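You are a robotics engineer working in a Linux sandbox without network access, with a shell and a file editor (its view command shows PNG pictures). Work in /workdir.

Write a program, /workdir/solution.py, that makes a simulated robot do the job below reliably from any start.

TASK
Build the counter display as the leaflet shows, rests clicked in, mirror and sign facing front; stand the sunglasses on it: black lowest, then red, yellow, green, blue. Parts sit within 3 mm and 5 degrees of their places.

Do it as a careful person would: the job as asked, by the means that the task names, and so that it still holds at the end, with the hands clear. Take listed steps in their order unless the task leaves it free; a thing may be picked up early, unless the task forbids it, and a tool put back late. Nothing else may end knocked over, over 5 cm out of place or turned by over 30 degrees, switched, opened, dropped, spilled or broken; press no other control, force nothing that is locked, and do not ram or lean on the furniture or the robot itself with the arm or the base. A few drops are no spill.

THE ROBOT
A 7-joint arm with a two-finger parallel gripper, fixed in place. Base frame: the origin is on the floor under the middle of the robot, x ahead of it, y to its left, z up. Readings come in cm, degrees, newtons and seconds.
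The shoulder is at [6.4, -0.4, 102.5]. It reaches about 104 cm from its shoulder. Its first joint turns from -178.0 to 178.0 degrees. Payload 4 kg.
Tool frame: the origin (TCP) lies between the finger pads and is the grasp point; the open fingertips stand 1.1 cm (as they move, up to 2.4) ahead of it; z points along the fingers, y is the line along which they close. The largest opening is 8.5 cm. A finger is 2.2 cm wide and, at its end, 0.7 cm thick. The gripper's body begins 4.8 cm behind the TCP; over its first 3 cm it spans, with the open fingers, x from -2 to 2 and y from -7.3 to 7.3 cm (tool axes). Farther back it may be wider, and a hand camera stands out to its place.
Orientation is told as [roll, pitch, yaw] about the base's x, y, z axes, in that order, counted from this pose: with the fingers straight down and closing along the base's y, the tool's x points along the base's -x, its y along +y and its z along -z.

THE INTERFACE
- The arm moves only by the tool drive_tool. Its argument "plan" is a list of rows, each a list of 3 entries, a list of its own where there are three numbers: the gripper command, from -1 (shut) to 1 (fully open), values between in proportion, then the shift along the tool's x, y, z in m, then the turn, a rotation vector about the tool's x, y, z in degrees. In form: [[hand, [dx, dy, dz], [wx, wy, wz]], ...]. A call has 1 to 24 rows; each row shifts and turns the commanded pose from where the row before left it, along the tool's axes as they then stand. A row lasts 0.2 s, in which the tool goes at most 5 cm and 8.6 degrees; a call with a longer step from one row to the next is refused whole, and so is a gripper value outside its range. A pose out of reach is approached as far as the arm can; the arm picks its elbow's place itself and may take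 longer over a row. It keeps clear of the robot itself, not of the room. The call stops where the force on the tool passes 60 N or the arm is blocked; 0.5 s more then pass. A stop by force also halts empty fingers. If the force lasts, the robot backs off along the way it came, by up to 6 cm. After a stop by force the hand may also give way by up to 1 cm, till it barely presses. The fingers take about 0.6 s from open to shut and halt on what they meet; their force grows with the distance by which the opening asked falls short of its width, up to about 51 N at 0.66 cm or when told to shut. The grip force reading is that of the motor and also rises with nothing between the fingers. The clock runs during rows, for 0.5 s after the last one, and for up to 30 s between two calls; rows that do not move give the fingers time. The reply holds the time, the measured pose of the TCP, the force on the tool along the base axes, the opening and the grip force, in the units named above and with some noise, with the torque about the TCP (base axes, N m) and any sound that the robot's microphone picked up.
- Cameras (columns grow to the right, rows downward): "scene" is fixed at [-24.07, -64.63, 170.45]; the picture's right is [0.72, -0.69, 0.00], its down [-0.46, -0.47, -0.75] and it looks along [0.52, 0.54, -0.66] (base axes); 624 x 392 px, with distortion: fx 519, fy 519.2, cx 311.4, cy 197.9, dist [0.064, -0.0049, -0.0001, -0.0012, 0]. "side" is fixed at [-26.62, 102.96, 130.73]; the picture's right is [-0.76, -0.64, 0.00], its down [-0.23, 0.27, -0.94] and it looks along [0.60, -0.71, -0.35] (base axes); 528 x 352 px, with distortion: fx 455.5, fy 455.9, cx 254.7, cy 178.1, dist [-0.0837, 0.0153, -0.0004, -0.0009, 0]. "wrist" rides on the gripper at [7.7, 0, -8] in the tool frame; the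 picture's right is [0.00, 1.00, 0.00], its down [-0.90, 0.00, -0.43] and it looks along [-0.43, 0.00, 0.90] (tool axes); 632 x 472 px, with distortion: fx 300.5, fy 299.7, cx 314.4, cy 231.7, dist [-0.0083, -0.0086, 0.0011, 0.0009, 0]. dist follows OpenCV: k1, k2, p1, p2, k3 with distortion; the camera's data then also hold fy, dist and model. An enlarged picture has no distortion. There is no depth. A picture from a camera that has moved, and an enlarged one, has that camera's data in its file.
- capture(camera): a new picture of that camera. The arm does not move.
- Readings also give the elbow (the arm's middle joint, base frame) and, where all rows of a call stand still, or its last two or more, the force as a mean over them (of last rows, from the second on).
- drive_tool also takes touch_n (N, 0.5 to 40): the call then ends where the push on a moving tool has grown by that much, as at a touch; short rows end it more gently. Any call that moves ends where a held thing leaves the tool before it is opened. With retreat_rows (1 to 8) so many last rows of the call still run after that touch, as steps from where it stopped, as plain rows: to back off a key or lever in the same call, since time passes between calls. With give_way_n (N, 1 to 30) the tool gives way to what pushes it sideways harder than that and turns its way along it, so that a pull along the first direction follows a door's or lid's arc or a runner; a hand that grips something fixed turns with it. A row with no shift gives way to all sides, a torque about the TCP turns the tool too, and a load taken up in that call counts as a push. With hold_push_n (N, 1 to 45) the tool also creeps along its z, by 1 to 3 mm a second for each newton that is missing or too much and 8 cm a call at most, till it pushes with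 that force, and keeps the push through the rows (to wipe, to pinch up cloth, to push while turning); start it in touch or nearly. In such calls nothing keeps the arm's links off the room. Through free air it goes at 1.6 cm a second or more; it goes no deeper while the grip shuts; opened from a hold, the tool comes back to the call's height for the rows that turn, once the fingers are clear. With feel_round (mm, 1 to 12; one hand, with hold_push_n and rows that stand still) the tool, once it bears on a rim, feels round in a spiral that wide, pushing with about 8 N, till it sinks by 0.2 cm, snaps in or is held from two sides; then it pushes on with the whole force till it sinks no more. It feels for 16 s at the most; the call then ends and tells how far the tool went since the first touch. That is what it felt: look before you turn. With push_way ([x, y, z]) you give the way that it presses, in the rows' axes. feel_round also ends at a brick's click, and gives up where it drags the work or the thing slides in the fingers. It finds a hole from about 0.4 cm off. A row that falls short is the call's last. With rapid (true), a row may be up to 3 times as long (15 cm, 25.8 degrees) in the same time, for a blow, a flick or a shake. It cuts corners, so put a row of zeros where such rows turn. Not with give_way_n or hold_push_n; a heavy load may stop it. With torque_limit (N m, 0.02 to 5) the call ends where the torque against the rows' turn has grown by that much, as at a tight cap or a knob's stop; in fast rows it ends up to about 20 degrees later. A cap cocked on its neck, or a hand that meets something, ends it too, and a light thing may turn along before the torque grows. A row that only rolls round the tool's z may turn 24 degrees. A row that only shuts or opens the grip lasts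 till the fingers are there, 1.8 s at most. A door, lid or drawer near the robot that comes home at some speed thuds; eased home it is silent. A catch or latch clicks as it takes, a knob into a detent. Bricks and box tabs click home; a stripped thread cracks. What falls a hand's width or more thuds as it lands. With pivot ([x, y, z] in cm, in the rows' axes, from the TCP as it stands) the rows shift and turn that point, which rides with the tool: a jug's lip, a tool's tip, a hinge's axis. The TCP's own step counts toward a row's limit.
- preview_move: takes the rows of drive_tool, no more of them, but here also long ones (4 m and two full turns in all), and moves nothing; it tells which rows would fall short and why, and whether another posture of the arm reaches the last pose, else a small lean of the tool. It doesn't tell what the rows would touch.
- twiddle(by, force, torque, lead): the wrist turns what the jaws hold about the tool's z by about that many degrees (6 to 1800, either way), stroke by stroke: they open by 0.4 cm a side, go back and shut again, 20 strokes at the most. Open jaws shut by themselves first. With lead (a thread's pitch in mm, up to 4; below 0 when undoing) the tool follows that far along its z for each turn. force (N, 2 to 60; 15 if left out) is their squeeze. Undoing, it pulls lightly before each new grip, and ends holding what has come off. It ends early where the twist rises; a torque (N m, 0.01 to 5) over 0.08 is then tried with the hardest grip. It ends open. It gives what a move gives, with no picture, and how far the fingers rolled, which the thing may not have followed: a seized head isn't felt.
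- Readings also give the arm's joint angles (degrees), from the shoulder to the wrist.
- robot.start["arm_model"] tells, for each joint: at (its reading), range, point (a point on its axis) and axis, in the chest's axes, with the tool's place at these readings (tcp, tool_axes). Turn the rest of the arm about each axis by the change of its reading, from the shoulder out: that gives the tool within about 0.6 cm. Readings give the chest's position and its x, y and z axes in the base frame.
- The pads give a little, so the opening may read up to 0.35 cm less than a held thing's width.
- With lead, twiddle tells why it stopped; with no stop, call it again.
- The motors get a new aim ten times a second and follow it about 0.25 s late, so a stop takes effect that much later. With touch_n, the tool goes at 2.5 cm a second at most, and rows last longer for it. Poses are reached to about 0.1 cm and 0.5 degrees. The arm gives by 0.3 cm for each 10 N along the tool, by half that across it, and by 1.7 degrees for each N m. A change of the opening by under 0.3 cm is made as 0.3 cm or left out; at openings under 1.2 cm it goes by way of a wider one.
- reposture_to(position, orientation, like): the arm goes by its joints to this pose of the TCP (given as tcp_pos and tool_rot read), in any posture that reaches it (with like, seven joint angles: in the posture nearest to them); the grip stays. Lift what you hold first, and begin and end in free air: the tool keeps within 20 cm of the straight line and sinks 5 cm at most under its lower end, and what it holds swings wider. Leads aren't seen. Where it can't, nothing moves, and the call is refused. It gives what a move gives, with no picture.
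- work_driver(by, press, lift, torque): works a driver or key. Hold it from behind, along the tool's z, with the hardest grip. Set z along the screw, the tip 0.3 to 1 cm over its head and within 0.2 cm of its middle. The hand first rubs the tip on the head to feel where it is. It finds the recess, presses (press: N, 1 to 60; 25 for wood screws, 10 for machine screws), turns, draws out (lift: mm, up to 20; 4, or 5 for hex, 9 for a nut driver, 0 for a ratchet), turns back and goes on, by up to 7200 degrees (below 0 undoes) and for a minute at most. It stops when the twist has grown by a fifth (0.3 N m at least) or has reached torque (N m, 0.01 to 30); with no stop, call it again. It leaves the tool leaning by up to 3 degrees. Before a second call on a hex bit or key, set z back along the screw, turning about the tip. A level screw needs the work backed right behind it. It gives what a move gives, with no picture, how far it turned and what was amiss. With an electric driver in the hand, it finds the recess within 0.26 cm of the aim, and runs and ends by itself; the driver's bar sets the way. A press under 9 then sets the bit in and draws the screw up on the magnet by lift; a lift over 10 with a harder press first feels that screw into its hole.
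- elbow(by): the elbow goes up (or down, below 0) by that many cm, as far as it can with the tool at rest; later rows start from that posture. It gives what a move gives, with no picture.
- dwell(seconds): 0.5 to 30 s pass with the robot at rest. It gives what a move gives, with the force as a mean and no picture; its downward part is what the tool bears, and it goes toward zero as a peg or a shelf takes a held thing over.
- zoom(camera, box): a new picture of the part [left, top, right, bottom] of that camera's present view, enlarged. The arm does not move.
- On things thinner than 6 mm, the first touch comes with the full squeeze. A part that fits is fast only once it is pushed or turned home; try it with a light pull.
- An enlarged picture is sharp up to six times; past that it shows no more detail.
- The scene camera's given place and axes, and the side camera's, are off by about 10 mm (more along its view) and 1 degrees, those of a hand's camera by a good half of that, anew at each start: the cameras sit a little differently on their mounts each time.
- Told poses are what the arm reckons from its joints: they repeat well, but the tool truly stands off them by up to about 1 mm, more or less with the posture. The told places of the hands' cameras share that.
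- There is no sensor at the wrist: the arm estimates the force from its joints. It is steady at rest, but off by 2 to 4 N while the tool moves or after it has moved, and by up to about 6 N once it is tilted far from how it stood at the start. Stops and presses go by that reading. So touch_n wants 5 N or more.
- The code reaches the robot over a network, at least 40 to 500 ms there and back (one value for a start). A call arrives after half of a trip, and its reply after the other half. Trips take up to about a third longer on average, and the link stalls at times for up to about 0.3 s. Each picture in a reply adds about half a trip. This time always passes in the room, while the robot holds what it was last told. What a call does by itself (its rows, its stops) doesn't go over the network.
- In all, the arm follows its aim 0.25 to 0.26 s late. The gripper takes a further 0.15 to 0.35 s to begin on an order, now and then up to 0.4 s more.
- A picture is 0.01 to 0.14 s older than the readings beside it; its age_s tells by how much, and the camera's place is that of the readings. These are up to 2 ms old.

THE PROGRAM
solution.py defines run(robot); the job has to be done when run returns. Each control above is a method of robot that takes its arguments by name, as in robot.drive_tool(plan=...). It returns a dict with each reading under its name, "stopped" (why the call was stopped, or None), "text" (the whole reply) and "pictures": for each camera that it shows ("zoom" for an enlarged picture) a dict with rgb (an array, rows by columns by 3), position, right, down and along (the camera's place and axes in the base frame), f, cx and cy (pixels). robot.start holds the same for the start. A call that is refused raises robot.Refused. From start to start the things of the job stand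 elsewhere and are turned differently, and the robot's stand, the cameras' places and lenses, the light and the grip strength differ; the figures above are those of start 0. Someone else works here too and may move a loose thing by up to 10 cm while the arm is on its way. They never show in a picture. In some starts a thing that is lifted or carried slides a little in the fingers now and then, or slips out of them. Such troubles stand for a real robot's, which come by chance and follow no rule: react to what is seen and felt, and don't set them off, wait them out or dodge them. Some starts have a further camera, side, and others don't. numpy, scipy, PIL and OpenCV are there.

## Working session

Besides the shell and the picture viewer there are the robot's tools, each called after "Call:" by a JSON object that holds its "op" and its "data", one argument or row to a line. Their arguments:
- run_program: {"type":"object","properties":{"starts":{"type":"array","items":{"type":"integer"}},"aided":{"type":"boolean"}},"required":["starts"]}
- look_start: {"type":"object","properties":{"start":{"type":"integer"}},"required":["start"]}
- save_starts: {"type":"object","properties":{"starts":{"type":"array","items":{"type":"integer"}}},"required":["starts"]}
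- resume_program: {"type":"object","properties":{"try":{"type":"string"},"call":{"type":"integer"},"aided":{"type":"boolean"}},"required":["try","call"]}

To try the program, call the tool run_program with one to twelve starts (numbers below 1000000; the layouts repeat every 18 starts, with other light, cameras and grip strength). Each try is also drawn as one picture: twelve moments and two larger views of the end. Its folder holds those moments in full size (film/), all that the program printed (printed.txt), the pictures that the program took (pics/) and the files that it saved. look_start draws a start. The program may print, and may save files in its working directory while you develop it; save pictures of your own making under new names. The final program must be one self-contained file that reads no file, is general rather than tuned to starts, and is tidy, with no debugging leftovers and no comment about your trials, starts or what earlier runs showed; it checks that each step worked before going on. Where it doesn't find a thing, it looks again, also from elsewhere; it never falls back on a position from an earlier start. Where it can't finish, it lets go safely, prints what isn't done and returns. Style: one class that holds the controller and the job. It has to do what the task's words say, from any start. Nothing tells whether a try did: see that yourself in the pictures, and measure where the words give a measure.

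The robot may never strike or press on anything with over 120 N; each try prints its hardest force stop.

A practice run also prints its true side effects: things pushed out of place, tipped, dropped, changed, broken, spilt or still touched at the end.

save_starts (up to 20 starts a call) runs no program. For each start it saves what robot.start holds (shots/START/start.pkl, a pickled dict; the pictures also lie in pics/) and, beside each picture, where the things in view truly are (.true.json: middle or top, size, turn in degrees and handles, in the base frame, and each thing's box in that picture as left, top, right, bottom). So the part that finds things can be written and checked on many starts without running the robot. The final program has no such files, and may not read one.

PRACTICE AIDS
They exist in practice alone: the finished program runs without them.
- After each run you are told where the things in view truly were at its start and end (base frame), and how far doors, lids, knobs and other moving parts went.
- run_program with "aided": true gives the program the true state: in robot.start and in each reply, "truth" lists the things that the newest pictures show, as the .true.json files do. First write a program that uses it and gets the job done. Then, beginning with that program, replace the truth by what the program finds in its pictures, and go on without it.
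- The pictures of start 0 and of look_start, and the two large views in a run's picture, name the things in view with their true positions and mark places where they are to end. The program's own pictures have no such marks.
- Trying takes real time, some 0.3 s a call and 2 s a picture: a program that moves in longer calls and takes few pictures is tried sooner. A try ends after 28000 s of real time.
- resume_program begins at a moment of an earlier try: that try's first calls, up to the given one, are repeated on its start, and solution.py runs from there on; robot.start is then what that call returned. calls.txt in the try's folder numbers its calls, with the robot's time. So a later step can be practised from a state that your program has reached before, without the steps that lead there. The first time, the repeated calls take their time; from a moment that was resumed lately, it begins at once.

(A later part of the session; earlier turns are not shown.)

```bash
cd /workdir && wc -l src/*.py && sed -n 1,420p src/e_job.py
```

```text
   190 src/a_geo.py
   333 src/b_parts.py
   420 src/c_vis.py
   314 src/d_ctl.py
   977 src/e_job.py
  2234 total
    def look_from(self, target, extent, distance, heading, lean, earlier=()):
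        """Takes the camera to a free place at this distance from a point, with about this lean of
        the tool but not that of an earlier view, and pictures a box of this half size round the point."""
        sight = np.radians(7)
        spot = self.wrist_seat[:3, 3] + distance * np.array([-np.sin(sight), 0, np.cos(sight)])
        changes = sorted(itertools.product(range(-40, 41, 5), repeat=2), key=np.linalg.norm)
        poses = np.array([turn("x", lean[0] + a) @ turn("y", lean[1] + b) @ turn("z", heading) @ DOWN
                          for a, b in changes])
        poses[:, :3, 3] = target - poses[:, :3, :3] @ spot
        merit = np.minimum(self.posture(poses)[0], 1) + self.gaps(poses, 3)
        for view in earlier:
            merit -= 0.3 * ((poses @ self.wrist_seat)[:, :3, 2] @ view.told[:3, 2] > np.cos(np.radians(20)))
        self.travel(poses[np.argmax(merit.round(1))])
        return self.look(target + CORNERS[:, :3] * extent)

    def look_round(self, spot, extent, distance):
        """Pictures of a spot from three sides."""
        heading, views = 90 * round(attitude(self.aim)[1] / 90), []
        for lean in ((22, -5), (0, -32), (-22, -5)):
            views.append(self.look_from(spot, extent, distance, heading, lean, views))
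        return views

    def overview(self):
        """Pictures of the whole tray, each zone from two sides."""
        zones = (((-2, -31, 1), (19, 12, 2), 36, -270, (-8, 5)), ((0, 0, 2), (16, 12, 1), 40, -270, (-15, -10)),
                 ((-2, -31, 1), (19, 12, 2), 36, -180, (5, -22)), ((-2, 29, 1), (19, 13, 1), 36, -180, (0, -25)),
                 ((-3, 29, 1), (20, 13, 1), 36, -90, (8, 12)), ((0, 0, 2), (16, 12, 1), 40, -90, (15, -10)))
        return [self.look_from(apply(self.tray.pose, target), *rest) for target, *rest in zones]

    def outline(self, thing, pose):
        return (pose @ thing.shape.solids @ CORNERS.T)[:, :3].swapaxes(1, 2).reshape(-1, 3)

    def look_at(self, part, *poses, margin=1.5, camera=None):
        """A picture enlarged to the part at these poses."""
        return self.look(np.concatenate([self.outline(part, pose) for pose in poses]), margin, camera)

    def steadied(self, view, play, reach, *without):
        """Corrects a fixed camera's pose by the things whose places are known. Gives the fit."""
        shapes = [moved(thing.shape, thing.pose) for thing in self.things(self.held, *without)]
        cover = np.concatenate([self.room] + [self.pose_of(thing) @ thing.shape.solids for thing in without])
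        found = fit([view], shapes, np.eye(4), stiffness(play, view.pose), cover, reach)
        view.pose = inverse(found.pose) @ view.pose
        return found

    def far_views(self, part, *poses):
        """Pictures of a part from those fixed cameras that can make out its surroundings."""
        views = [self.look_at(part, *poses, margin=5, camera=camera) for camera in self.cameras.values()]
        fits = [self.steadied(view, (0.15, 0.15, 0.1, 0.01, 0.01, 0.05), 0.4, part) for view in views]
        return [view for view, found in zip(views, fits) if found.support > 0.3 and found.count > 100]

    # ------------------------------------------------------------------------ the survey

    def set_kit(self, base, tray):
        """Takes over the poses of the base and the tray, with the parts in their holders."""
        self.base.pose, self.tray.pose = levelled(base), levelled(tray)
        self.room = self.tray.pose @ SURROUNDINGS
        for name, known in KINDS.items():
            for part, home in zip([part for part in self.parts if part.name == name], known.homes):
                part.pose = self.tray.pose @ home

    def find_base(self):
        """Looks for the base from high up, from one place after another. Gives the view."""
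        height = self.shoulder[2] + 10
        self.straighten()
        for x, y in ((52, 10), (52, -12), (52, 32), (62, 10), (42, 20)):
            self.travel(self.eased(shift(x, y, height) @ turn("z", -180) @ turn("y", 20) @ DOWN))
            view = self.look()
            prior = stiffness([3, 3, 3, 0.3, 0.3, 5])
            fits = [fit([view], [BASE], guess, prior, self.room, 1.5)
                    for guess in base_guesses(view)]
            best = max(fits, key=lambda found: found.support, default=None)
            if best and best.support > 0.5:
                self.set_kit(best.pose, best.pose)
                return view
        return None

    def learn_colour(self, views):
        """Notes how the tray's wood looks to the camera of these views."""
        grid = apply(self.tray.pose, list(itertools.product(range(-16, 16), range(-39, 40), [0])))
        colours = np.concatenate([colours_at(view, grid[visible(view, grid, self.solids())]) for view in views])
        views[0].camera.wood = np.median(tones(colours), axis=0) if len(colours) > 100 else None

    def align(self, views, things, reaches, rise, tries=1):
        """Finds the true seat of the hand's camera together with the pose of the kit, from several
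        first guesses if asked. Gives the share of the edges that is borne out."""
        frame, cover = self.base.pose, self.solids(*things)
        shapes = [moved(thing.shape, inverse(frame) @ thing.pose) for thing in things]
        draws = np.r_[np.zeros((1, 3)), np.random.default_rng(0).normal(0, 0.9, (tries - 1, 3))]
        results = [calibrate(views, shapes, shift(*draw) @ frame, cover, self.wrist.mount, reaches, rise)
                   for draw in draws]
        pose, self.wrist.mount, support = max(results, key=lambda result: result[2])
        for view in views:
            view.pose = view.told @ self.wrist.mount
        self.set_kit(pose, pose @ inverse(frame) @ self.tray.pose)
        return support

    def feel_base(self):
        """Takes the kit's height from a light touch of the shut fingertips on the base."""
        self.opening = 0.0
        spot = self.base.pose @ BASE_SEAT @ shift(-4, 0, tip_ahead(0)) @ turn("z", -90) @ DOWN
        self.travel(shift(0, 0, 2.5) @ spot)
        for _ in range(4):
            height = self.tool[2, 3]
            self.follow([shift(0, 0, -2.5) @ spot], pace=0.4, touch_n=7)
            if height - self.tool[2, 3] < 0.15:
                break
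        rise = shift(0, 0, self.tool[2, 3] - spot[2, 3])
        self.set_kit(rise @ self.base.pose, rise @ self.tray.pose)
        self.lift(4)

    def set_up_camera(self, camera):
        """Finds a fixed camera's true pose. Tells whether the camera can be used."""
        view = self.look(self.outline(self.tray, self.tray.pose), 4, camera)
        self.learn_colour([view])
        if camera.wood is None:
            return False
        angles = np.radians(np.arange(-3.5, 3.6, 0.35))
        pans = [spin((tilt, pan, 0)) for tilt, pan in itertools.product(angles, repeat=2)]
        view.pose = view.told @ pans[np.argmax(agreement(view, pans, self.things(), self.solids))]
        for reach in (1.5, 0.7):
            found = self.steadied(view, (1, 1, 1.5, 0.5, 0.5, 1), reach)
            self.learn_colour([view])
        camera.mount = inverse(view.told) @ view.pose
        return found.support > 0.3 and camera.wood is not None

    def survey(self):
        """Finds the kit, learns its colour and the cameras' true poses, and finds the parts.
        Tells whether the pictures agree with all that."""
        self.wrist.mount, self.wrist.wood = np.eye(4), None
        first = self.find_base()
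        if first is None:
            return False
        views, sides = self.overview() + [first], self.parts[:2]
        for tries in (8, 1):
            self.learn_colour(views)
            self.align(views, [self.base, self.tray] + sides, (2.0, 1.2, 0.6, 0.3), 3, tries)
        self.feel_base()
        self.align(views, [self.base], (0.6, 0.3), 0.003)
        play = stiffness((1, 1, 0.01, 0.01, 0.01, 2))
        self.set_kit(self.base.pose, fit(views, [TRAY], self.tray.pose, play, self.solids(self.tray), 1.0).pose)
        support = self.align(views, [self.base, self.tray], (0.3, 0.15, 0.1), 0.003)
        self.take_stock(views[:-1], 0.33)
        self.lift(18)
        if support < 0.45 or sum(part.pose is None for part in self.parts) > 4:
            return False
        self.cameras = {name: camera for name, camera in self.cameras.items() if self.set_up_camera(camera)}
        return True

    # ------------------------------------------------------------------------ keeping track

    def sighting(self, views, part, pose, play, reach=0.5):
        """Fits a part to the pictures near a pose; play counts along level axes. The ground is taken
        to be a little lower, so that it never hides the edges that rest on it."""
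        prior, solids = level_stiffness(play, part.shape, pose), shift(0, 0, -0.12) @ self.solids(part)
        return best_of(fit(views, [part.shape], pose, prior, solids, distance) for distance in (reach, 0.2))

    def borne_out(self, part, found, least=0.33):
        return found.support > least and found.weakest > part.kind.sure * found.support and found.count >= 30

    def refit(self, views, part, pose, reach=0.5):
        """Fits a part that stands or lies near a pose. A shelf may be the other way round."""
        tilt = 1.5 if part.name in ("glasses", "mirror", "sign") else 0.5
        ways = 1 if part.name != "shelf" else 2 if pose[2, 2] > 0.995 else 4
        return max((self.sighting(views, part, guess, (0.4, 0.4, 0.08, 0.5, tilt, 3), reach)
                    for guess in flipped(part.shape, pose)[:ways]), key=evidence)

    def recognise(self, views, part, poses, reach=0.5, least=0.33):
        """Takes the part to be near one of these poses if the pictures bear that out."""
        finds = [self.refit(views, part, pose, reach) for pose in poses]
        finds = [found for found in finds if self.borne_out(part, found, least)]
        if finds:
            part.pose = best_of(finds).pose
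        return bool(finds)

    def in_view(self, views, part, pose):
        """Tells whether the pictures would show most of the part at this pose, and large enough."""
        points, solids = np.concatenate([apply(pose @ box, INNER) for box in part.shape.solids]), self.solids(part)
        edges = sum(len(found.points) for found in gather(views, [part.shape], pose, solids, 0.1))
        return edges >= 45 and np.any([visible(view, points, solids) for view in views], 0).mean() > 0.65

    def free_homes(self, part):
        others = [other.pose for other in self.parts
                  if other.name == part.name and other.pose is not None and other is not self.held]
        homes = [self.tray.pose @ home for home in part.kind.homes]
        return [home for home in homes if all(difference(home, pose)[0] > 1 for pose in others)]

    def lose(self, part):
        """Notes that it is no longer known where a part is."""
        self.doubt = self.outline(part, self.pose_of(part)).mean(0)
        self.built.pop(part.place, None)
        part.last, part.pose, part.place, part.failed = self.pose_of(part), None, None, []
        if part is self.held:
            self.held = None

    def take_stock(self, views, least=0.42):
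        """Checks where the loose parts are. Those that are not there are looked for in the free
        holders, where this share of their edges has to show, and then all over the pictures."""
        loose = [part for part in self.parts if part.place is None and part is not self.held]
        for part in [part for part in loose if part.pose is not None and self.in_view(views, part, part.pose)
                     and not self.recognise(views, part, [part.pose], least=0.4)]:
            self.lose(part)
        for part in loose:
            if part.pose is None:
                self.recognise(views, part, self.free_homes(part), least=least)
        for sort in dict.fromkeys((part.name, part.colour) for part in loose):
            missing = [part for part in loose if (part.name, part.colour) == sort and part.pose is None]
            if missing:
                self.search(views, missing)
        self.doubt = None

    def reconsider(self, views, part):
        """Looks afresh for a part that could not be taken. The old find stands only if its edges
        or its tint show well and no clearly better one turns up."""
        old = self.refit(views, part, part.pose)
        part.last, part.pose = part.pose, None
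        shown = old.support + 0.3 * filling(views, part.shape, old.pose, self.solids())
        self.search(views, [part])
        gain = 0 if part.pose is None else evidence(self.refit(views, part, part.pose)) - evidence(old)
        if shown > 0.55 and gain < 0.05 * old.count:
            part.pose, part.hunch = old.pose, None

    def find_parts(self, views):
        """Takes stock, and looks closely at what may be a part that has fallen or leans.
        Tells whether all parts are found."""
        for part in self.parts:
            part.hunch = None
        self.track_group(views, self.things(self.held))
        self.take_stock(views)
        for part in self.things(self.tray, self.base):
            if part.failed and part.place is None and self.in_view(views, part, part.pose):
                self.reconsider(views, part)
        for part in [part for part in self.parts if part.hunch is not None]:
            glimpse, part.pose = part.pose, None
            closer = self.look_round(self.outline(part, part.hunch).mean(0), (9, 9, 4), 24)
            self.search(closer, [part])
            if part.pose is None and glimpse is not None:
                found = self.improved(closer, part, *self.leaning(closer, part, [glimpse]))
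                part.pose = found.pose if self.borne_out(part, found, 0.5) else None
        return all(part.pose is not None for part in self.parts)

    def clear_doubt(self):
        """Looks round the place where something has gone amiss, and then all over the tray and
        the display if need be."""
        spot = np.r_[self.doubt[:2], self.tray.pose[2, 3] + 2]
        self.lift(5)
        views = self.look_round(spot, (14, 17, 2), 32)
        if not self.find_parts(views):
            self.find_parts(views + self.overview())
        if self.built and abs(apply(inverse(self.base.pose), spot)[1]) < 18:
            self.inspect()

    def leaning(self, views, part, poses):
        """Fits of a part that may lean any way, from these first guesses."""
        return [self.sighting(views, part, pose, (0.6, 0.6, 0.6, 6, 6, 6), 0.8) for pose in poses]

    def improved(self, views, part, found):
        """A fit, or a clearly better one with the part slid along, raised, tilted, rolled or turned over."""
        shape = part.shape
        for _ in range(3):
            ways = flipped(shape, found.pose)
            poses = [shift(0, 0, 0.4) @ found.pose @ about(shape.pivot, turn(axis, angle))
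                     for axis in "xyz" for angle in (-18, 18)]
            poses += [pose @ about(shape.spine, turn("y", angle)) for pose in ways[:2] for angle in (-80, -45, 45, 80)]
            poses += [found.pose @ shift(0, slide) for slide in (-0.6, 0.6)]
            best = max(self.leaning(views, part, poses + ways), key=evidence)
            if evidence(best) < evidence(found) + 0.05 * found.count:
                break
            found = best
        return found

    def search(self, views, missing):
        """Looks for parts of one sort that lie flat on the tray or the base and, unless they show
        beyond doubt, for those that lean. The likeliest pose of those is kept as a hunch."""
        part, shape, tried = missing[0], missing[0].shape, np.zeros((0, 4, 4))
        views = [unexplained(view, self.things(self.held), self.solids()) for view in views]
        finds = [] if part.hunch is None else self.leaning(views, part, flipped(shape, part.hunch))
        for floor, below in ((self.tray.pose, [self.tray]), (self.base.pose @ BASE_SEAT, [self.tray, self.base])):
            standing = self.solids(*below)[len(self.room):]
            finds += [self.sighting(views, part, guess, FLAT_PLAY, 0.6)
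                      for stance in part.kind.stances
                      for guess in flat_guesses(views, floor, shape, stance, standing, len(missing) + 3)]
            if self.adopt(views, missing, finds, 0.66):
                return
        for least in (0.6, 0.5, 0, 0):
            guesses = loose_guesses(views, self.tray.pose, shape, np.concatenate([self.solids(), tried]))
            if not len(tried):
                part.hunch = guesses[0]
            tried = np.concatenate([tried, grown(guesses[0] @ shape.solids, 0.5)])
            finds += self.leaning(views, part, [pose for guess in guesses for pose in flipped(shape, guess)])
            finds.sort(key=evidence)
            finds[-2:] = [self.improved(views, part, found) for found in finds[-2:]]
            if self.adopt(views, missing, finds, least):
                part.hunch = part.pose
                return

    def credible(self, views, part, found):
        """Tells whether a fit shows a part that isn't known yet and that rests on something."""
        others = [other.pose @ other.shape.solids for other in self.things(self.tray, self.base, self.held)
                  if other.place is None or other.name == part.name]
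        filled = filling(views, part.shape, found.pose, self.solids(self.tray)[len(self.room):])
        body = (found.pose @ part.shape.solids)[None]
        return (filled > 0.45 and self.borne_out(part, found, max(1.2 - filled, 0.45))
                and clearance(body, np.concatenate(others + [self.room]))[0] > -0.4
                and clearance(body, self.solids())[0] < 0.7)

    def adopt(self, views, missing, finds, least):
        """Takes the best finds for the missing parts, and tells whether none is missing any more."""
        for found in sorted(finds, key=evidence, reverse=True):
            if missing and found.support > least and self.credible(views, missing[-1], found):
                part = missing.pop()
                found = self.settled(views, part, self.improved(views, part, found))
                part.pose = self.right_way_round(views, part, found.pose)
        return not missing

    def settled(self, views, part, found):
        """A part that has room to lie flat where it is seen, and ground under its middle, lies flat."""
        stance = max(part.kind.stances, key=lambda stance: stance[2, :3] @ found.pose[2, :3])
        ground, solids = levelled(found.pose @ inverse(stance)), self.solids(part)
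        for height in (self.tray.pose[2, 3], self.base.pose[2, 3] + BASE_HEIGHT):
            ground[:3, 3] = *apply(found.pose, centre_of(part.shape))[:2], height
            carried = hidden(*apply(ground, [(0, 0, 0.2), (0, 0, -0.3)])[:, None], solids, 0.2)[0]
            if carried and clearance((shift(0, 0, 0.2) @ ground @ stance @ part.shape.solids)[None], solids)[0] > 0:
                flat = max((self.sighting(views, part, ground @ turn("z", flip) @ stance, FLAT_PLAY, 0.6)
                            for flip in (0, 180)), key=evidence)
                return flat if flat.support > found.support - 0.1 else found
        return found

    def right_way_round(self, views, part, pose):
        """The outlines of the sign and the mirror don't tell their fronts from their backs. They are
        taken not to have swapped ends in falling, and the sign's front is told by its colour."""
        def teal_in_front(pose):
            solids, total = np.concatenate([self.solids(part), pose @ part.shape.solids]), 0.0
            for view, side in itertools.product(views, (-1, 1)):
                points = apply(pose, list(itertools.product([0.16 * side], range(-6, 7), (0.5, 1.7, 2.9))))
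                total -= side * (tint_at(view, points[visible(view, points, solids)], TINTS["teal"]) - 0.35).sum()
            return total

        if part.name not in ("sign", "mirror"):
            return pose
        last = self.tray.pose if part.last is None else part.last
        ways = flipped(part.shape, pose)[:2 if part.name == "mirror" else 4]
        return max((way for way in ways if way[:3, 1] @ last[:3, 1] >= 0), key=teal_in_front)

    def track_group(self, views, members):
        """Fits things that stand level and move as one to the pictures. Tells whether they are seen."""
        frame = members[0].pose
        shapes = [moved(member.shape, inverse(frame) @ member.pose) for member in members]
        cover = self.solids(*members)
        near, wide = (stiffness((play, play, 0.06, 0.03, 0.03, 1.5 * play)) for play in (0.25, 1.5))
        found = fit(views, shapes, frame, near, cover, 0.5)
        if found.support < 0.62:
            finds = [found, fit(views, shapes, frame, wide, cover, 2.0)]
            finds += [fit(views, shapes, found.pose @ shift(x, y), near, cover, 0.4)
                      for x, y in ((0, 0.6), (0, -0.6), (0.6, 0), (-0.6, 0))]
            best = best_of(finds)
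            found = best if best.support > found.support + 0.05 else found
        if found.support < 0.4 or found.count < 30:
            return False
        for member in members:
            member.pose = levelled(found.pose) @ inverse(frame) @ member.pose
        return True

    def track_display(self, view, hosts, without):
        """Fits the base with all that stands on it to a picture, and then the hosts one by one."""
        if self.track_group([view], [self.base] + [part for part in self.built.values() if part is not without]):
            for host in hosts:
                found = fit([view], [host.shape], host.pose, stiffness(host.kind.slack), self.solids(host), 0.3)
                if found.support > 0.4:
                    host.pose = found.pose

    def pinched(self, pose):
        """Tells whether the held part, at this pose, would lie against both pads."""
        pads = (self.tool @ hand_boxes(self.width))[[0, 2], None]
        return np.abs(clearance(pads, pose @ self.held.shape.solids)).max() < 0.3

    def track_held(self, views):
        """Fits the held part to the pictures: it may have slid along the pads or turned between them.
        If it shows badly, or the opening has changed, it is looked for lower down, too."""
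        part, pose, solids = self.held, self.pose_of(self.held), self.solids(self.held)
        give, shifted = 3 if part.name == "glasses" else 1, abs(self.width - self.gripped) > 0.25
        tight, loose, wide = (
            stiffness((slide, 0.06 * rock, slide / 2, 0.7 * rock, twisting, 0.7 * rock), inverse(part.pose))
            for slide, twisting, rock in ((0.07, 1, give), (0.6, 5, give), (0.9, 7, give ** 2)))
        found = fit(views, [part.shape], pose, tight, solids, 0.3)
        slid = fit(views, [part.shape], pose, loose, solids, 1.0)
        if slid.support > found.support + 0.04:
            found = slid
        if found.support < 0.5 or shifted:
            finds = [far for drop in (0, 0.8, 1.6, 2.4)
                     for far in hunt(views, part.shape, shift(0, 0, -drop) @ pose, wide, solids, 10)]
            far = best_of([far for far in finds if self.pinched(far.pose)] or [found])
            if shifted or far.support > found.support + 0.12 and self.borne_out(part, far, 0.5):
                found = far
        if found.support < (0.42 if part.name == "glasses" else 0.3) or found.count < 20:
            return False
        self.put(part, found.pose)
        self.gripped = self.width
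        return True

    # ------------------------------------------------------------------------ planning

    def hosts(self, place):
        """The parts that carry the part of this place."""
        name, number = place
        if name in ("rest", "glasses"):
            return [self.built["shelf", number]]
        return [self.built["side", side] for side in (0, 1)] if name in ("shelf", "mirror") else []

    def seat(self, place):
        """Where the part of this place belongs."""
        name, number = place
        if name == "side":
            return self.base.pose @ BASE_SEAT @ shift(0.9, (8.2, -8.2)[number], -1.1)
        if name == "sign":
            return self.base.pose @ BASE_SEAT @ shift(-13.4, 0, -1.1)
        if name in ("rest", "glasses"):
            return self.hosts(place)[0].pose @ shift(-0.1 if name == "rest" else -0.49, 0, 0.9)
        point = (12, 0, 14.8) if name == "mirror" else (STEP_RUN * number - 10.6, 0, STEP_RISE * number + 2.7)
        left, right = (apply(side.pose, point) for side in self.hosts(place))
        return shift(*(left + right) / 2) @ turn("z", np.degrees(np.arctan2(*(left - right)[:2] * (-1, 1))))
```

View /workdir/runs/080_start127/pics/198_zoom.png

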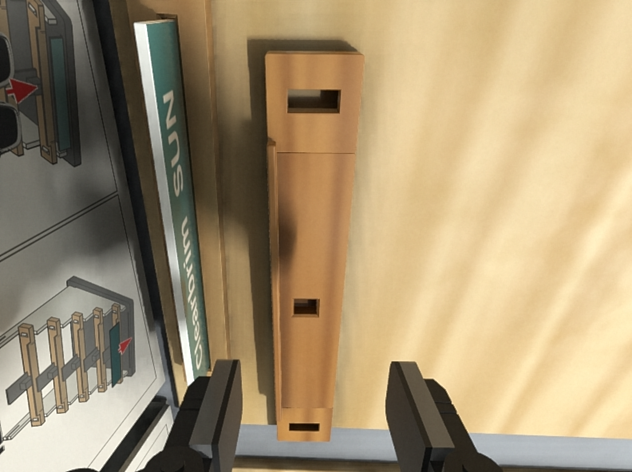

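```bash
cd /workdir && sed -n 420,700p src/e_job.py
```

```text
        return shift(*(left + right) / 2) @ turn("z", np.degrees(np.arctan2(*(left - right)[:2] * (-1, 1))))

    def tool_for(self, part, pose, grip, tilt, placing):
        """The tool's pose in the frame of the part at this pose. A part that is set in tilts with the
        hand; one that is taken tilts as far as its holder lets it, and the pads make up the rest."""
        if placing:
            return about((0, 0, part.kind.nose), turn("y", -tilt)) @ grip.pose
        play = min(tilt, part.kind.play, 2 if part.place else tilt) if erect(pose) else 0
        return turn("y", -play) @ about(grip.contact, turn("y", play - tilt)) @ grip.pose

    def righted(self, grip, tilt):
        """Where a tilted hand, with the grip loosened, has pushed the part upright."""
        return shift(0.2 * (tilt > 3)) @ about(grip.contact, turn("y", -tilt)) @ grip.pose

    def access(self, part, pose, tilts=(0,), placing=False):
        """For each grip of the part at this pose: what it costs to have the hand there
        (infinite where it can't be), and the tilt to use."""
        known, obstacles = part.kind, self.solids(part)
        choices = list(itertools.product(known.grips, tilts))
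        tools = pose @ np.array([self.tool_for(part, pose, *choice, placing) for choice in choices])
        pushed = placing and part.name == "mirror"
        last = pose @ np.array([self.righted(*choice) for choice in choices]) if pushed else tools
        rise = known.entry + 0.5 if placing else known.lift
        poses = np.stack([tools, shift(0, 0, rise) @ tools, last, last @ shift(0, 0, -2)], 1)
        room, _, roll = (value.reshape(-1, 4) for value in self.posture(poses.reshape(-1, 4, 4)))
        costs = (np.tile(np.subtract(tilts, tilts[0]), len(known.grips)) ** 2 / (30 if placing else 12)
                 + np.maximum(1 - room[:, :2].min(1), 0) + np.maximum(np.abs(roll[:, 0]) - 160, 0) / 8)
        costs[(room[:, :2].min(1) < 0) | (tools[:, 2, 2] > 0.02)] = np.inf
        costs += 40 * np.maximum(tools[:, 2, 2] + 0.2, 0)
        wrists = tools[:, :2, 3] - (self.hand_length + 5) * tools[:, :2, 2] - self.shoulder[:2]
        costs += np.maximum(30 - np.linalg.norm(wrists, axis=1), 0) / 2
        sizes = np.array([(grip.width, grip.play if placing else grip.spread) for grip, _ in choices])
        for width, extra in np.unique(sizes, axis=0):
            chosen = (sizes == (width, extra)).all(1) & np.isfinite(costs)
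            if chosen.any():
                bodies = poses[chosen].reshape(-1, 1, 4, 4) @ hand_boxes(width + extra)
                fingers, rest = (clearance(body, obstacles, 0.8).reshape(-1, 4).min(1)
                                 for body in (bodies[:, :4], bodies[:, 4:]))
                shut = clearance(tools[chosen, None] @ hand_boxes(width)[:4], obstacles, 0.8)
                tight = 15 * np.maximum(0.25 - np.minimum(fingers, shut + 0.1), 0) + 25 * (0.8 - rest) ** 2
                costs[chosen] += np.where((fingers < 0.03) | (rest < 0.15) | (shut < 0.02), np.inf, tight)
        costs = costs.reshape(len(known.grips), -1)
        return costs.min(1), np.array(tilts)[costs.argmin(1)]

    def stages(self, part):
        """Ways to set a part down to grip it anew: the pose in which it is let go, and the one in
        which it ends. It can go into a holder, onto a free spot or over the end of a ledge; a shelf
        can also be let go on a slant, to drop upright."""
        known, obstacles = part.kind, self.standing(self.tray.pose[2, 3], part)
        middle = (0.6 * (part.name == "side"), 0, 0)
        poses = [home @ about(middle, turn("z", flip)) for home in self.free_homes(part)
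                 for flip in ((0, 180) if part.name in ("rest", "side") else (0,))]
        for ledge, flip, stance in itertools.product(LEDGES, (0, 180), known.stances):
            pose = self.tray.pose @ ledge @ turn("z", flip) @ stance
            if part.name != "rest" and clearance((shift(0, 0, 0.3) @ pose @ part.shape.solids)[None], obstacles)[0] > 0:
                poses.append(pose)
        spots = [self.tray.pose @ shift(x, y, 0) for x in range(-15, 10, 3) for y in (25, 29, 33)]
        spots.sort(key=lambda spot: difference(spot, self.tray.pose @ shift(-3, 29))[0])
        drops = []
        for yaw, stance in itertools.product(range(0, 360, 45), known.stances):
            lying = np.array(spots) @ turn("z", yaw) @ stance
            gaps = clearance(lying[:, None] @ part.shape.solids, obstacles, 4.0)
            if gaps.max() > 0.5:
                pose = lying[np.argmax(gaps.round(1))]
                drops.append((shift(0, 0, 0.25) @ pose, pose))
                if part.name == "shelf" and stance[2, 2] > 0.9:
                    drops += [(pose @ about((1.5 * side, 0, 0), turn("y", 50 * side)), pose) for side in (-1, 1)]
        return [(pose, pose) for pose in poses] + drops

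    def blocked(self, place, part):
        """Tells whether another loose part lies where this one is to go."""
        body = shift(0, 0, 0.5) @ self.seat(place) @ part.shape.solids
        return any(clearance(body[None], other.pose @ other.shape.solids)[0] < -0.1
                   for other in self.things(self.tray, self.base, part) if other.place is None)

    def plan(self, part, place, staged):
        """The first move of the cheapest way to bring a part to its place, or None."""
        known = part.kind
        own = np.array([grip.cost + 6 * sum(grip is other for other in part.failed) for grip in known.grips])
        taking, pick_tilts = self.access(part, part.pose, known.pick_tilts if erect(part.pose) else known.slants)
        placing, place_tilts = self.access(part, self.seat(place), known.place_tilts, True)
        if self.blocked(place, part):
            placing += np.inf
        stages = self.stages(part) if staged else []
        setting = np.array([placing + [0 if grip.final else 25 for grip in known.grips]]
                           + [self.access(part, pose, placing=True)[0] for pose, _ in stages])
        onward = np.r_[0, np.full(len(stages), np.inf)]
        if stages:
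            retaking = np.array([self.access(part, pose)[0] for _, pose in stages])
            for _ in range(3):
                onward[1:] = ((own + retaking[:, None] + setting).min(2) + 12 + onward).min(1)
        totals = own + taking + setting + onward[:, None]
        index, grip = np.unravel_index(np.argmin(totals), totals.shape)
        if not np.isfinite(totals[index, grip]):
            return None
        move = Record(part=part, grip=known.grips[grip], cost=totals[index, grip], pick_tilt=pick_tilts[grip],
                      place=place, place_tilt=place_tilts[grip])
        if index:
            move.place, move.place_tilt, (move.stage, move.outcome) = None, 0, stages[index - 1]
        return move

    def in_the_way(self, part):
        """Tells whether a part reaches into the room that the display takes."""
        room = self.base.pose @ boxes((-14.5, 14.5, -10, 10, 0, 30))
        return clearance((part.pose @ part.shape.solids)[None], room)[0] < 0

    def improvise(self, part):
        """Adds to the usual grips some that can take the part where it lies."""
        usual = KINDS[part.name]
        downward = [grip for grip in usual.grips if (part.pose @ grip.pose)[2, 2] < 0]
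        part.kind = altered(usual, grips=varied(downward or usual.grips, usual.shape, self.random))
        costs = self.access(part, part.pose)[0]
        part.kind.grips = usual.grips + [part.kind.grips[index] for index in np.argsort(costs)[:30]]

    def candidates(self, place):
        """The parts that might go to this place."""
        name, number = place
        return [self.built[place]] if place in self.built else [
            part for part in self.parts if part.name == name and part.place is None
            and part.pose is not None and part.colour in (None, GLASSES_ORDER[number])]

    def choose(self, place):
        """The best next move toward filling a place: straight there if that can be done well, else by
        way of a stage. A part that has fallen onto the display comes first, since the next one might
        shut it in."""
        parts = self.candidates(place)
        fallen = [part for part in parts if self.in_the_way(part)]
        for group, way in itertools.product((fallen, parts), ("straight", "staged", "improvised")):
            for part in group if way == "improvised" else ():
                self.improvise(part)
            moves = [move for move in (self.plan(part, place, way != "straight") for part in group) if move]
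            best = min(moves, key=lambda move: move.cost, default=None)
            if best and (way != "straight" or best.grip.final):
                return best
        return None

    # ------------------------------------------------------------------------ handling

    def approach(self, move):
        """Brings the open fingers round the part, as long as it is seen to be where it was. A hand
        that closes upward would see the part edge on, so it looks from higher up."""
        part, grip, expected = move.part, move.grip, move.part.pose
        hold = self.tool_for(part, expected, grip, move.pick_tilt, False)
        edge_on = abs((expected @ hold)[2, 1]) > 0.8
        self.opening = grip.width + grip.spread
        if not self.travel(self.eased(shift(0, 0, 9 * edge_on) @ expected @ hold @ shift(0, 0, -5.5))):
            self.doubt = self.tool[:3, 3]
            return False
        if not self.recognise([self.look_at(part, expected)], part, [expected], 0.7):
            self.doubt = part.pose[:3, 3]
            part.failed.append(grip)
            return False
        if not alike(expected, part.pose, 0.6, 5):
            return False
        goal, free = part.pose @ hold, self.force
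        if edge_on:
            self.travel(self.eased(goal @ shift(0, 0, -5.5)))
        if self.follow([self.eased(goal @ shift(0, 0, -back)) for back in (4.5, 2.5, 0)], pace=0.8, touch_n=9):
            self.settle(goal)
        self.unload(free)
        if difference(self.tool, goal)[0] < 0.45 and (edge_on or self.in_place(part)):
            return True
        self.back_off(move)
        return False

    def in_place(self, part):
        """Tells whether a part that lies free is still between the fingers."""
        if any(difference(part.pose, self.tray.pose @ home)[0] < 1 for home in part.kind.homes) or part.place:
            return True
        expected = part.pose
        return self.recognise([self.look_at(part, expected)], part, [expected]) and alike(expected, part.pose, 0.5, 5)

    def pick(self, move):
        """Takes the part and draws it clear. Tells whether it is in the hand."""
        part, grip = move.part, move.grip
        if not self.approach(move):
            return False
        move.origin = part.pose
        if grip.sink:
            self.follow([self.aim @ shift(0, 0, grip.sink)], pace=0.3, touch_n=6)
        self.set_opening(0.0)
        askew = 0 if erect(part.pose) else abs(move.pick_tilt) / 30
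        if 0.5 * grip.width < self.width < 1.2 * grip.width + 0.15 + askew:
            self.take_over(part, grip)
            if self.draw_out(part):
                return True
        self.release(grip.width + min(grip.spread, 1.1))
        self.back_off(move)
        return False

    def draw_out(self, part):
        """Draws the held part clear of where it stood. A tilted hand can wedge a plate in its slot,
        so it eases a part that sticks across that slot."""
        def pulled(aside, rise):
            goal = self.eased(shift(aside, 0, rise) @ start)
            if self.follow([goal], pace=0.5, touch_n=14):
                self.aim = goal
            return self.tool[2, 3] > goal[2, 3] - 0.35 or self.hand_empty()

        start = self.aim
        return any(pulled(aside, 0.6) and pulled(aside, part.kind.lift) for aside in (0, 0.2, 0.4, 0.6, 0.3, -0.2))

    def back_off(self, move):
        """Gives up a grip that has not worked."""
        move.part.failed.append(move.grip)
        self.doubt = move.part.pose[:3, 3]
        self.withdraw()

    def hand_empty(self):
        return self.width < 0.12

    def take_over(self, part, grip):
        """Counts the part as held: flat between the pads, and along them where it was seen."""
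        offset = untwist(inverse(self.tool) @ self.pose_of(part) @ grip.pose)
        self.held, part.pose = part, twist(offset * (1, 0, 1, 0, 1, 0)) @ inverse(grip.pose)
        self.built.pop(part.place, None)
        part.place, self.gripped = None, self.width

    def release(self, opening):
        part = self.held
        if part:
            pose, self.held = self.pose_of(part), None
            self.put(part, pose)
        self.set_opening(opening)

    def withdraw(self):
        """Draws the open fingers back along themselves."""
        self.follow([self.eased(self.aim @ shift(0, 0, -back)) for back in (2.5, 5)], pace=0.8, touch_n=12)

    def goal_of(self, move):
        return self.seat(move.place) if move.place else move.stage

    def carry_pose(self, move, height):
        """The tool's pose with the held part at this height over its goal."""
        tilt = about((0, 0, move.part.kind.nose), turn("y", -move.place_tilt))
        return shift(0, 0, height) @ self.goal_of(move) @ tilt @ inverse(move.part.pose)

    def height_left(self, move):
        return self.tool[2, 3] - self.carry_pose(move, 0)[2, 3]

    def watch(self, move, margin):
        """Looks at the held part and its goal. Tells whether the part is in the hand as it was taken to be."""
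        part, expected = move.part, move.part.pose
        views = [self.look_at(part, self.pose_of(part), self.goal_of(move), margin=margin)]
        if move.place:
            self.track_display(views[0], self.hosts(move.place), part)
        views += self.far_views(part, self.pose_of(part), self.goal_of(move))
        return self.track_held(views) and alike(expected, part.pose, 0.5, 5)

    def line_up(self, move, heights):
        """Brings the held part over its goal, by sight of both. Tells whether that has worked."""
        for height in heights:
            goal = self.eased(self.carry_pose(move, move.part.kind.entry + height))
            if self.hand_empty() or not self.travel(goal) and (self.stopped or not alike(self.tool, goal, 1.5, 6)):
                return False
            steady = self.watch(move, 2 + height)
        return steady

    def hover(self, move, aside=np.eye(4)):
        """Brings the part just over its seat, or beside it. Gives the force in free air."""
        pose, free = aside @ self.carry_pose(move, move.part.kind.entry + 0.5), self.force
        if not self.follow([pose], pace=0.6, touch_n=8):
            return free
        self.settle(pose)
        return self.force

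    def touch_down(self, move, aside=np.eye(4)):
        self.follow([aside @ self.carry_pose(move, -0.25)], pace=0.3, touch_n=7)

    def lower(self, move):
        """Lowers the part until it bears on something, and feels for its seat if it is not in it yet;
        sunglasses can tip between the pads under that push. Tells whether it is in, and gives the
        force in free air."""
        free, caught = self.hover(move), move.part.kind.caught
        self.touch_down(move)
        if self.height_left(move) > caught and not self.hand_empty() and "snap" not in self.heard:
            self.run_rows([self.aim] * 3, hold_push_n=9, feel_round=3.5, push_way=(-self.aim[2, :3]).tolist())
            if move.part.name == "glasses" and not self.watch(move, 2):
                return False, free
        return -0.5 < self.height_left(move) < caught or "snap" in self.heard, free
```

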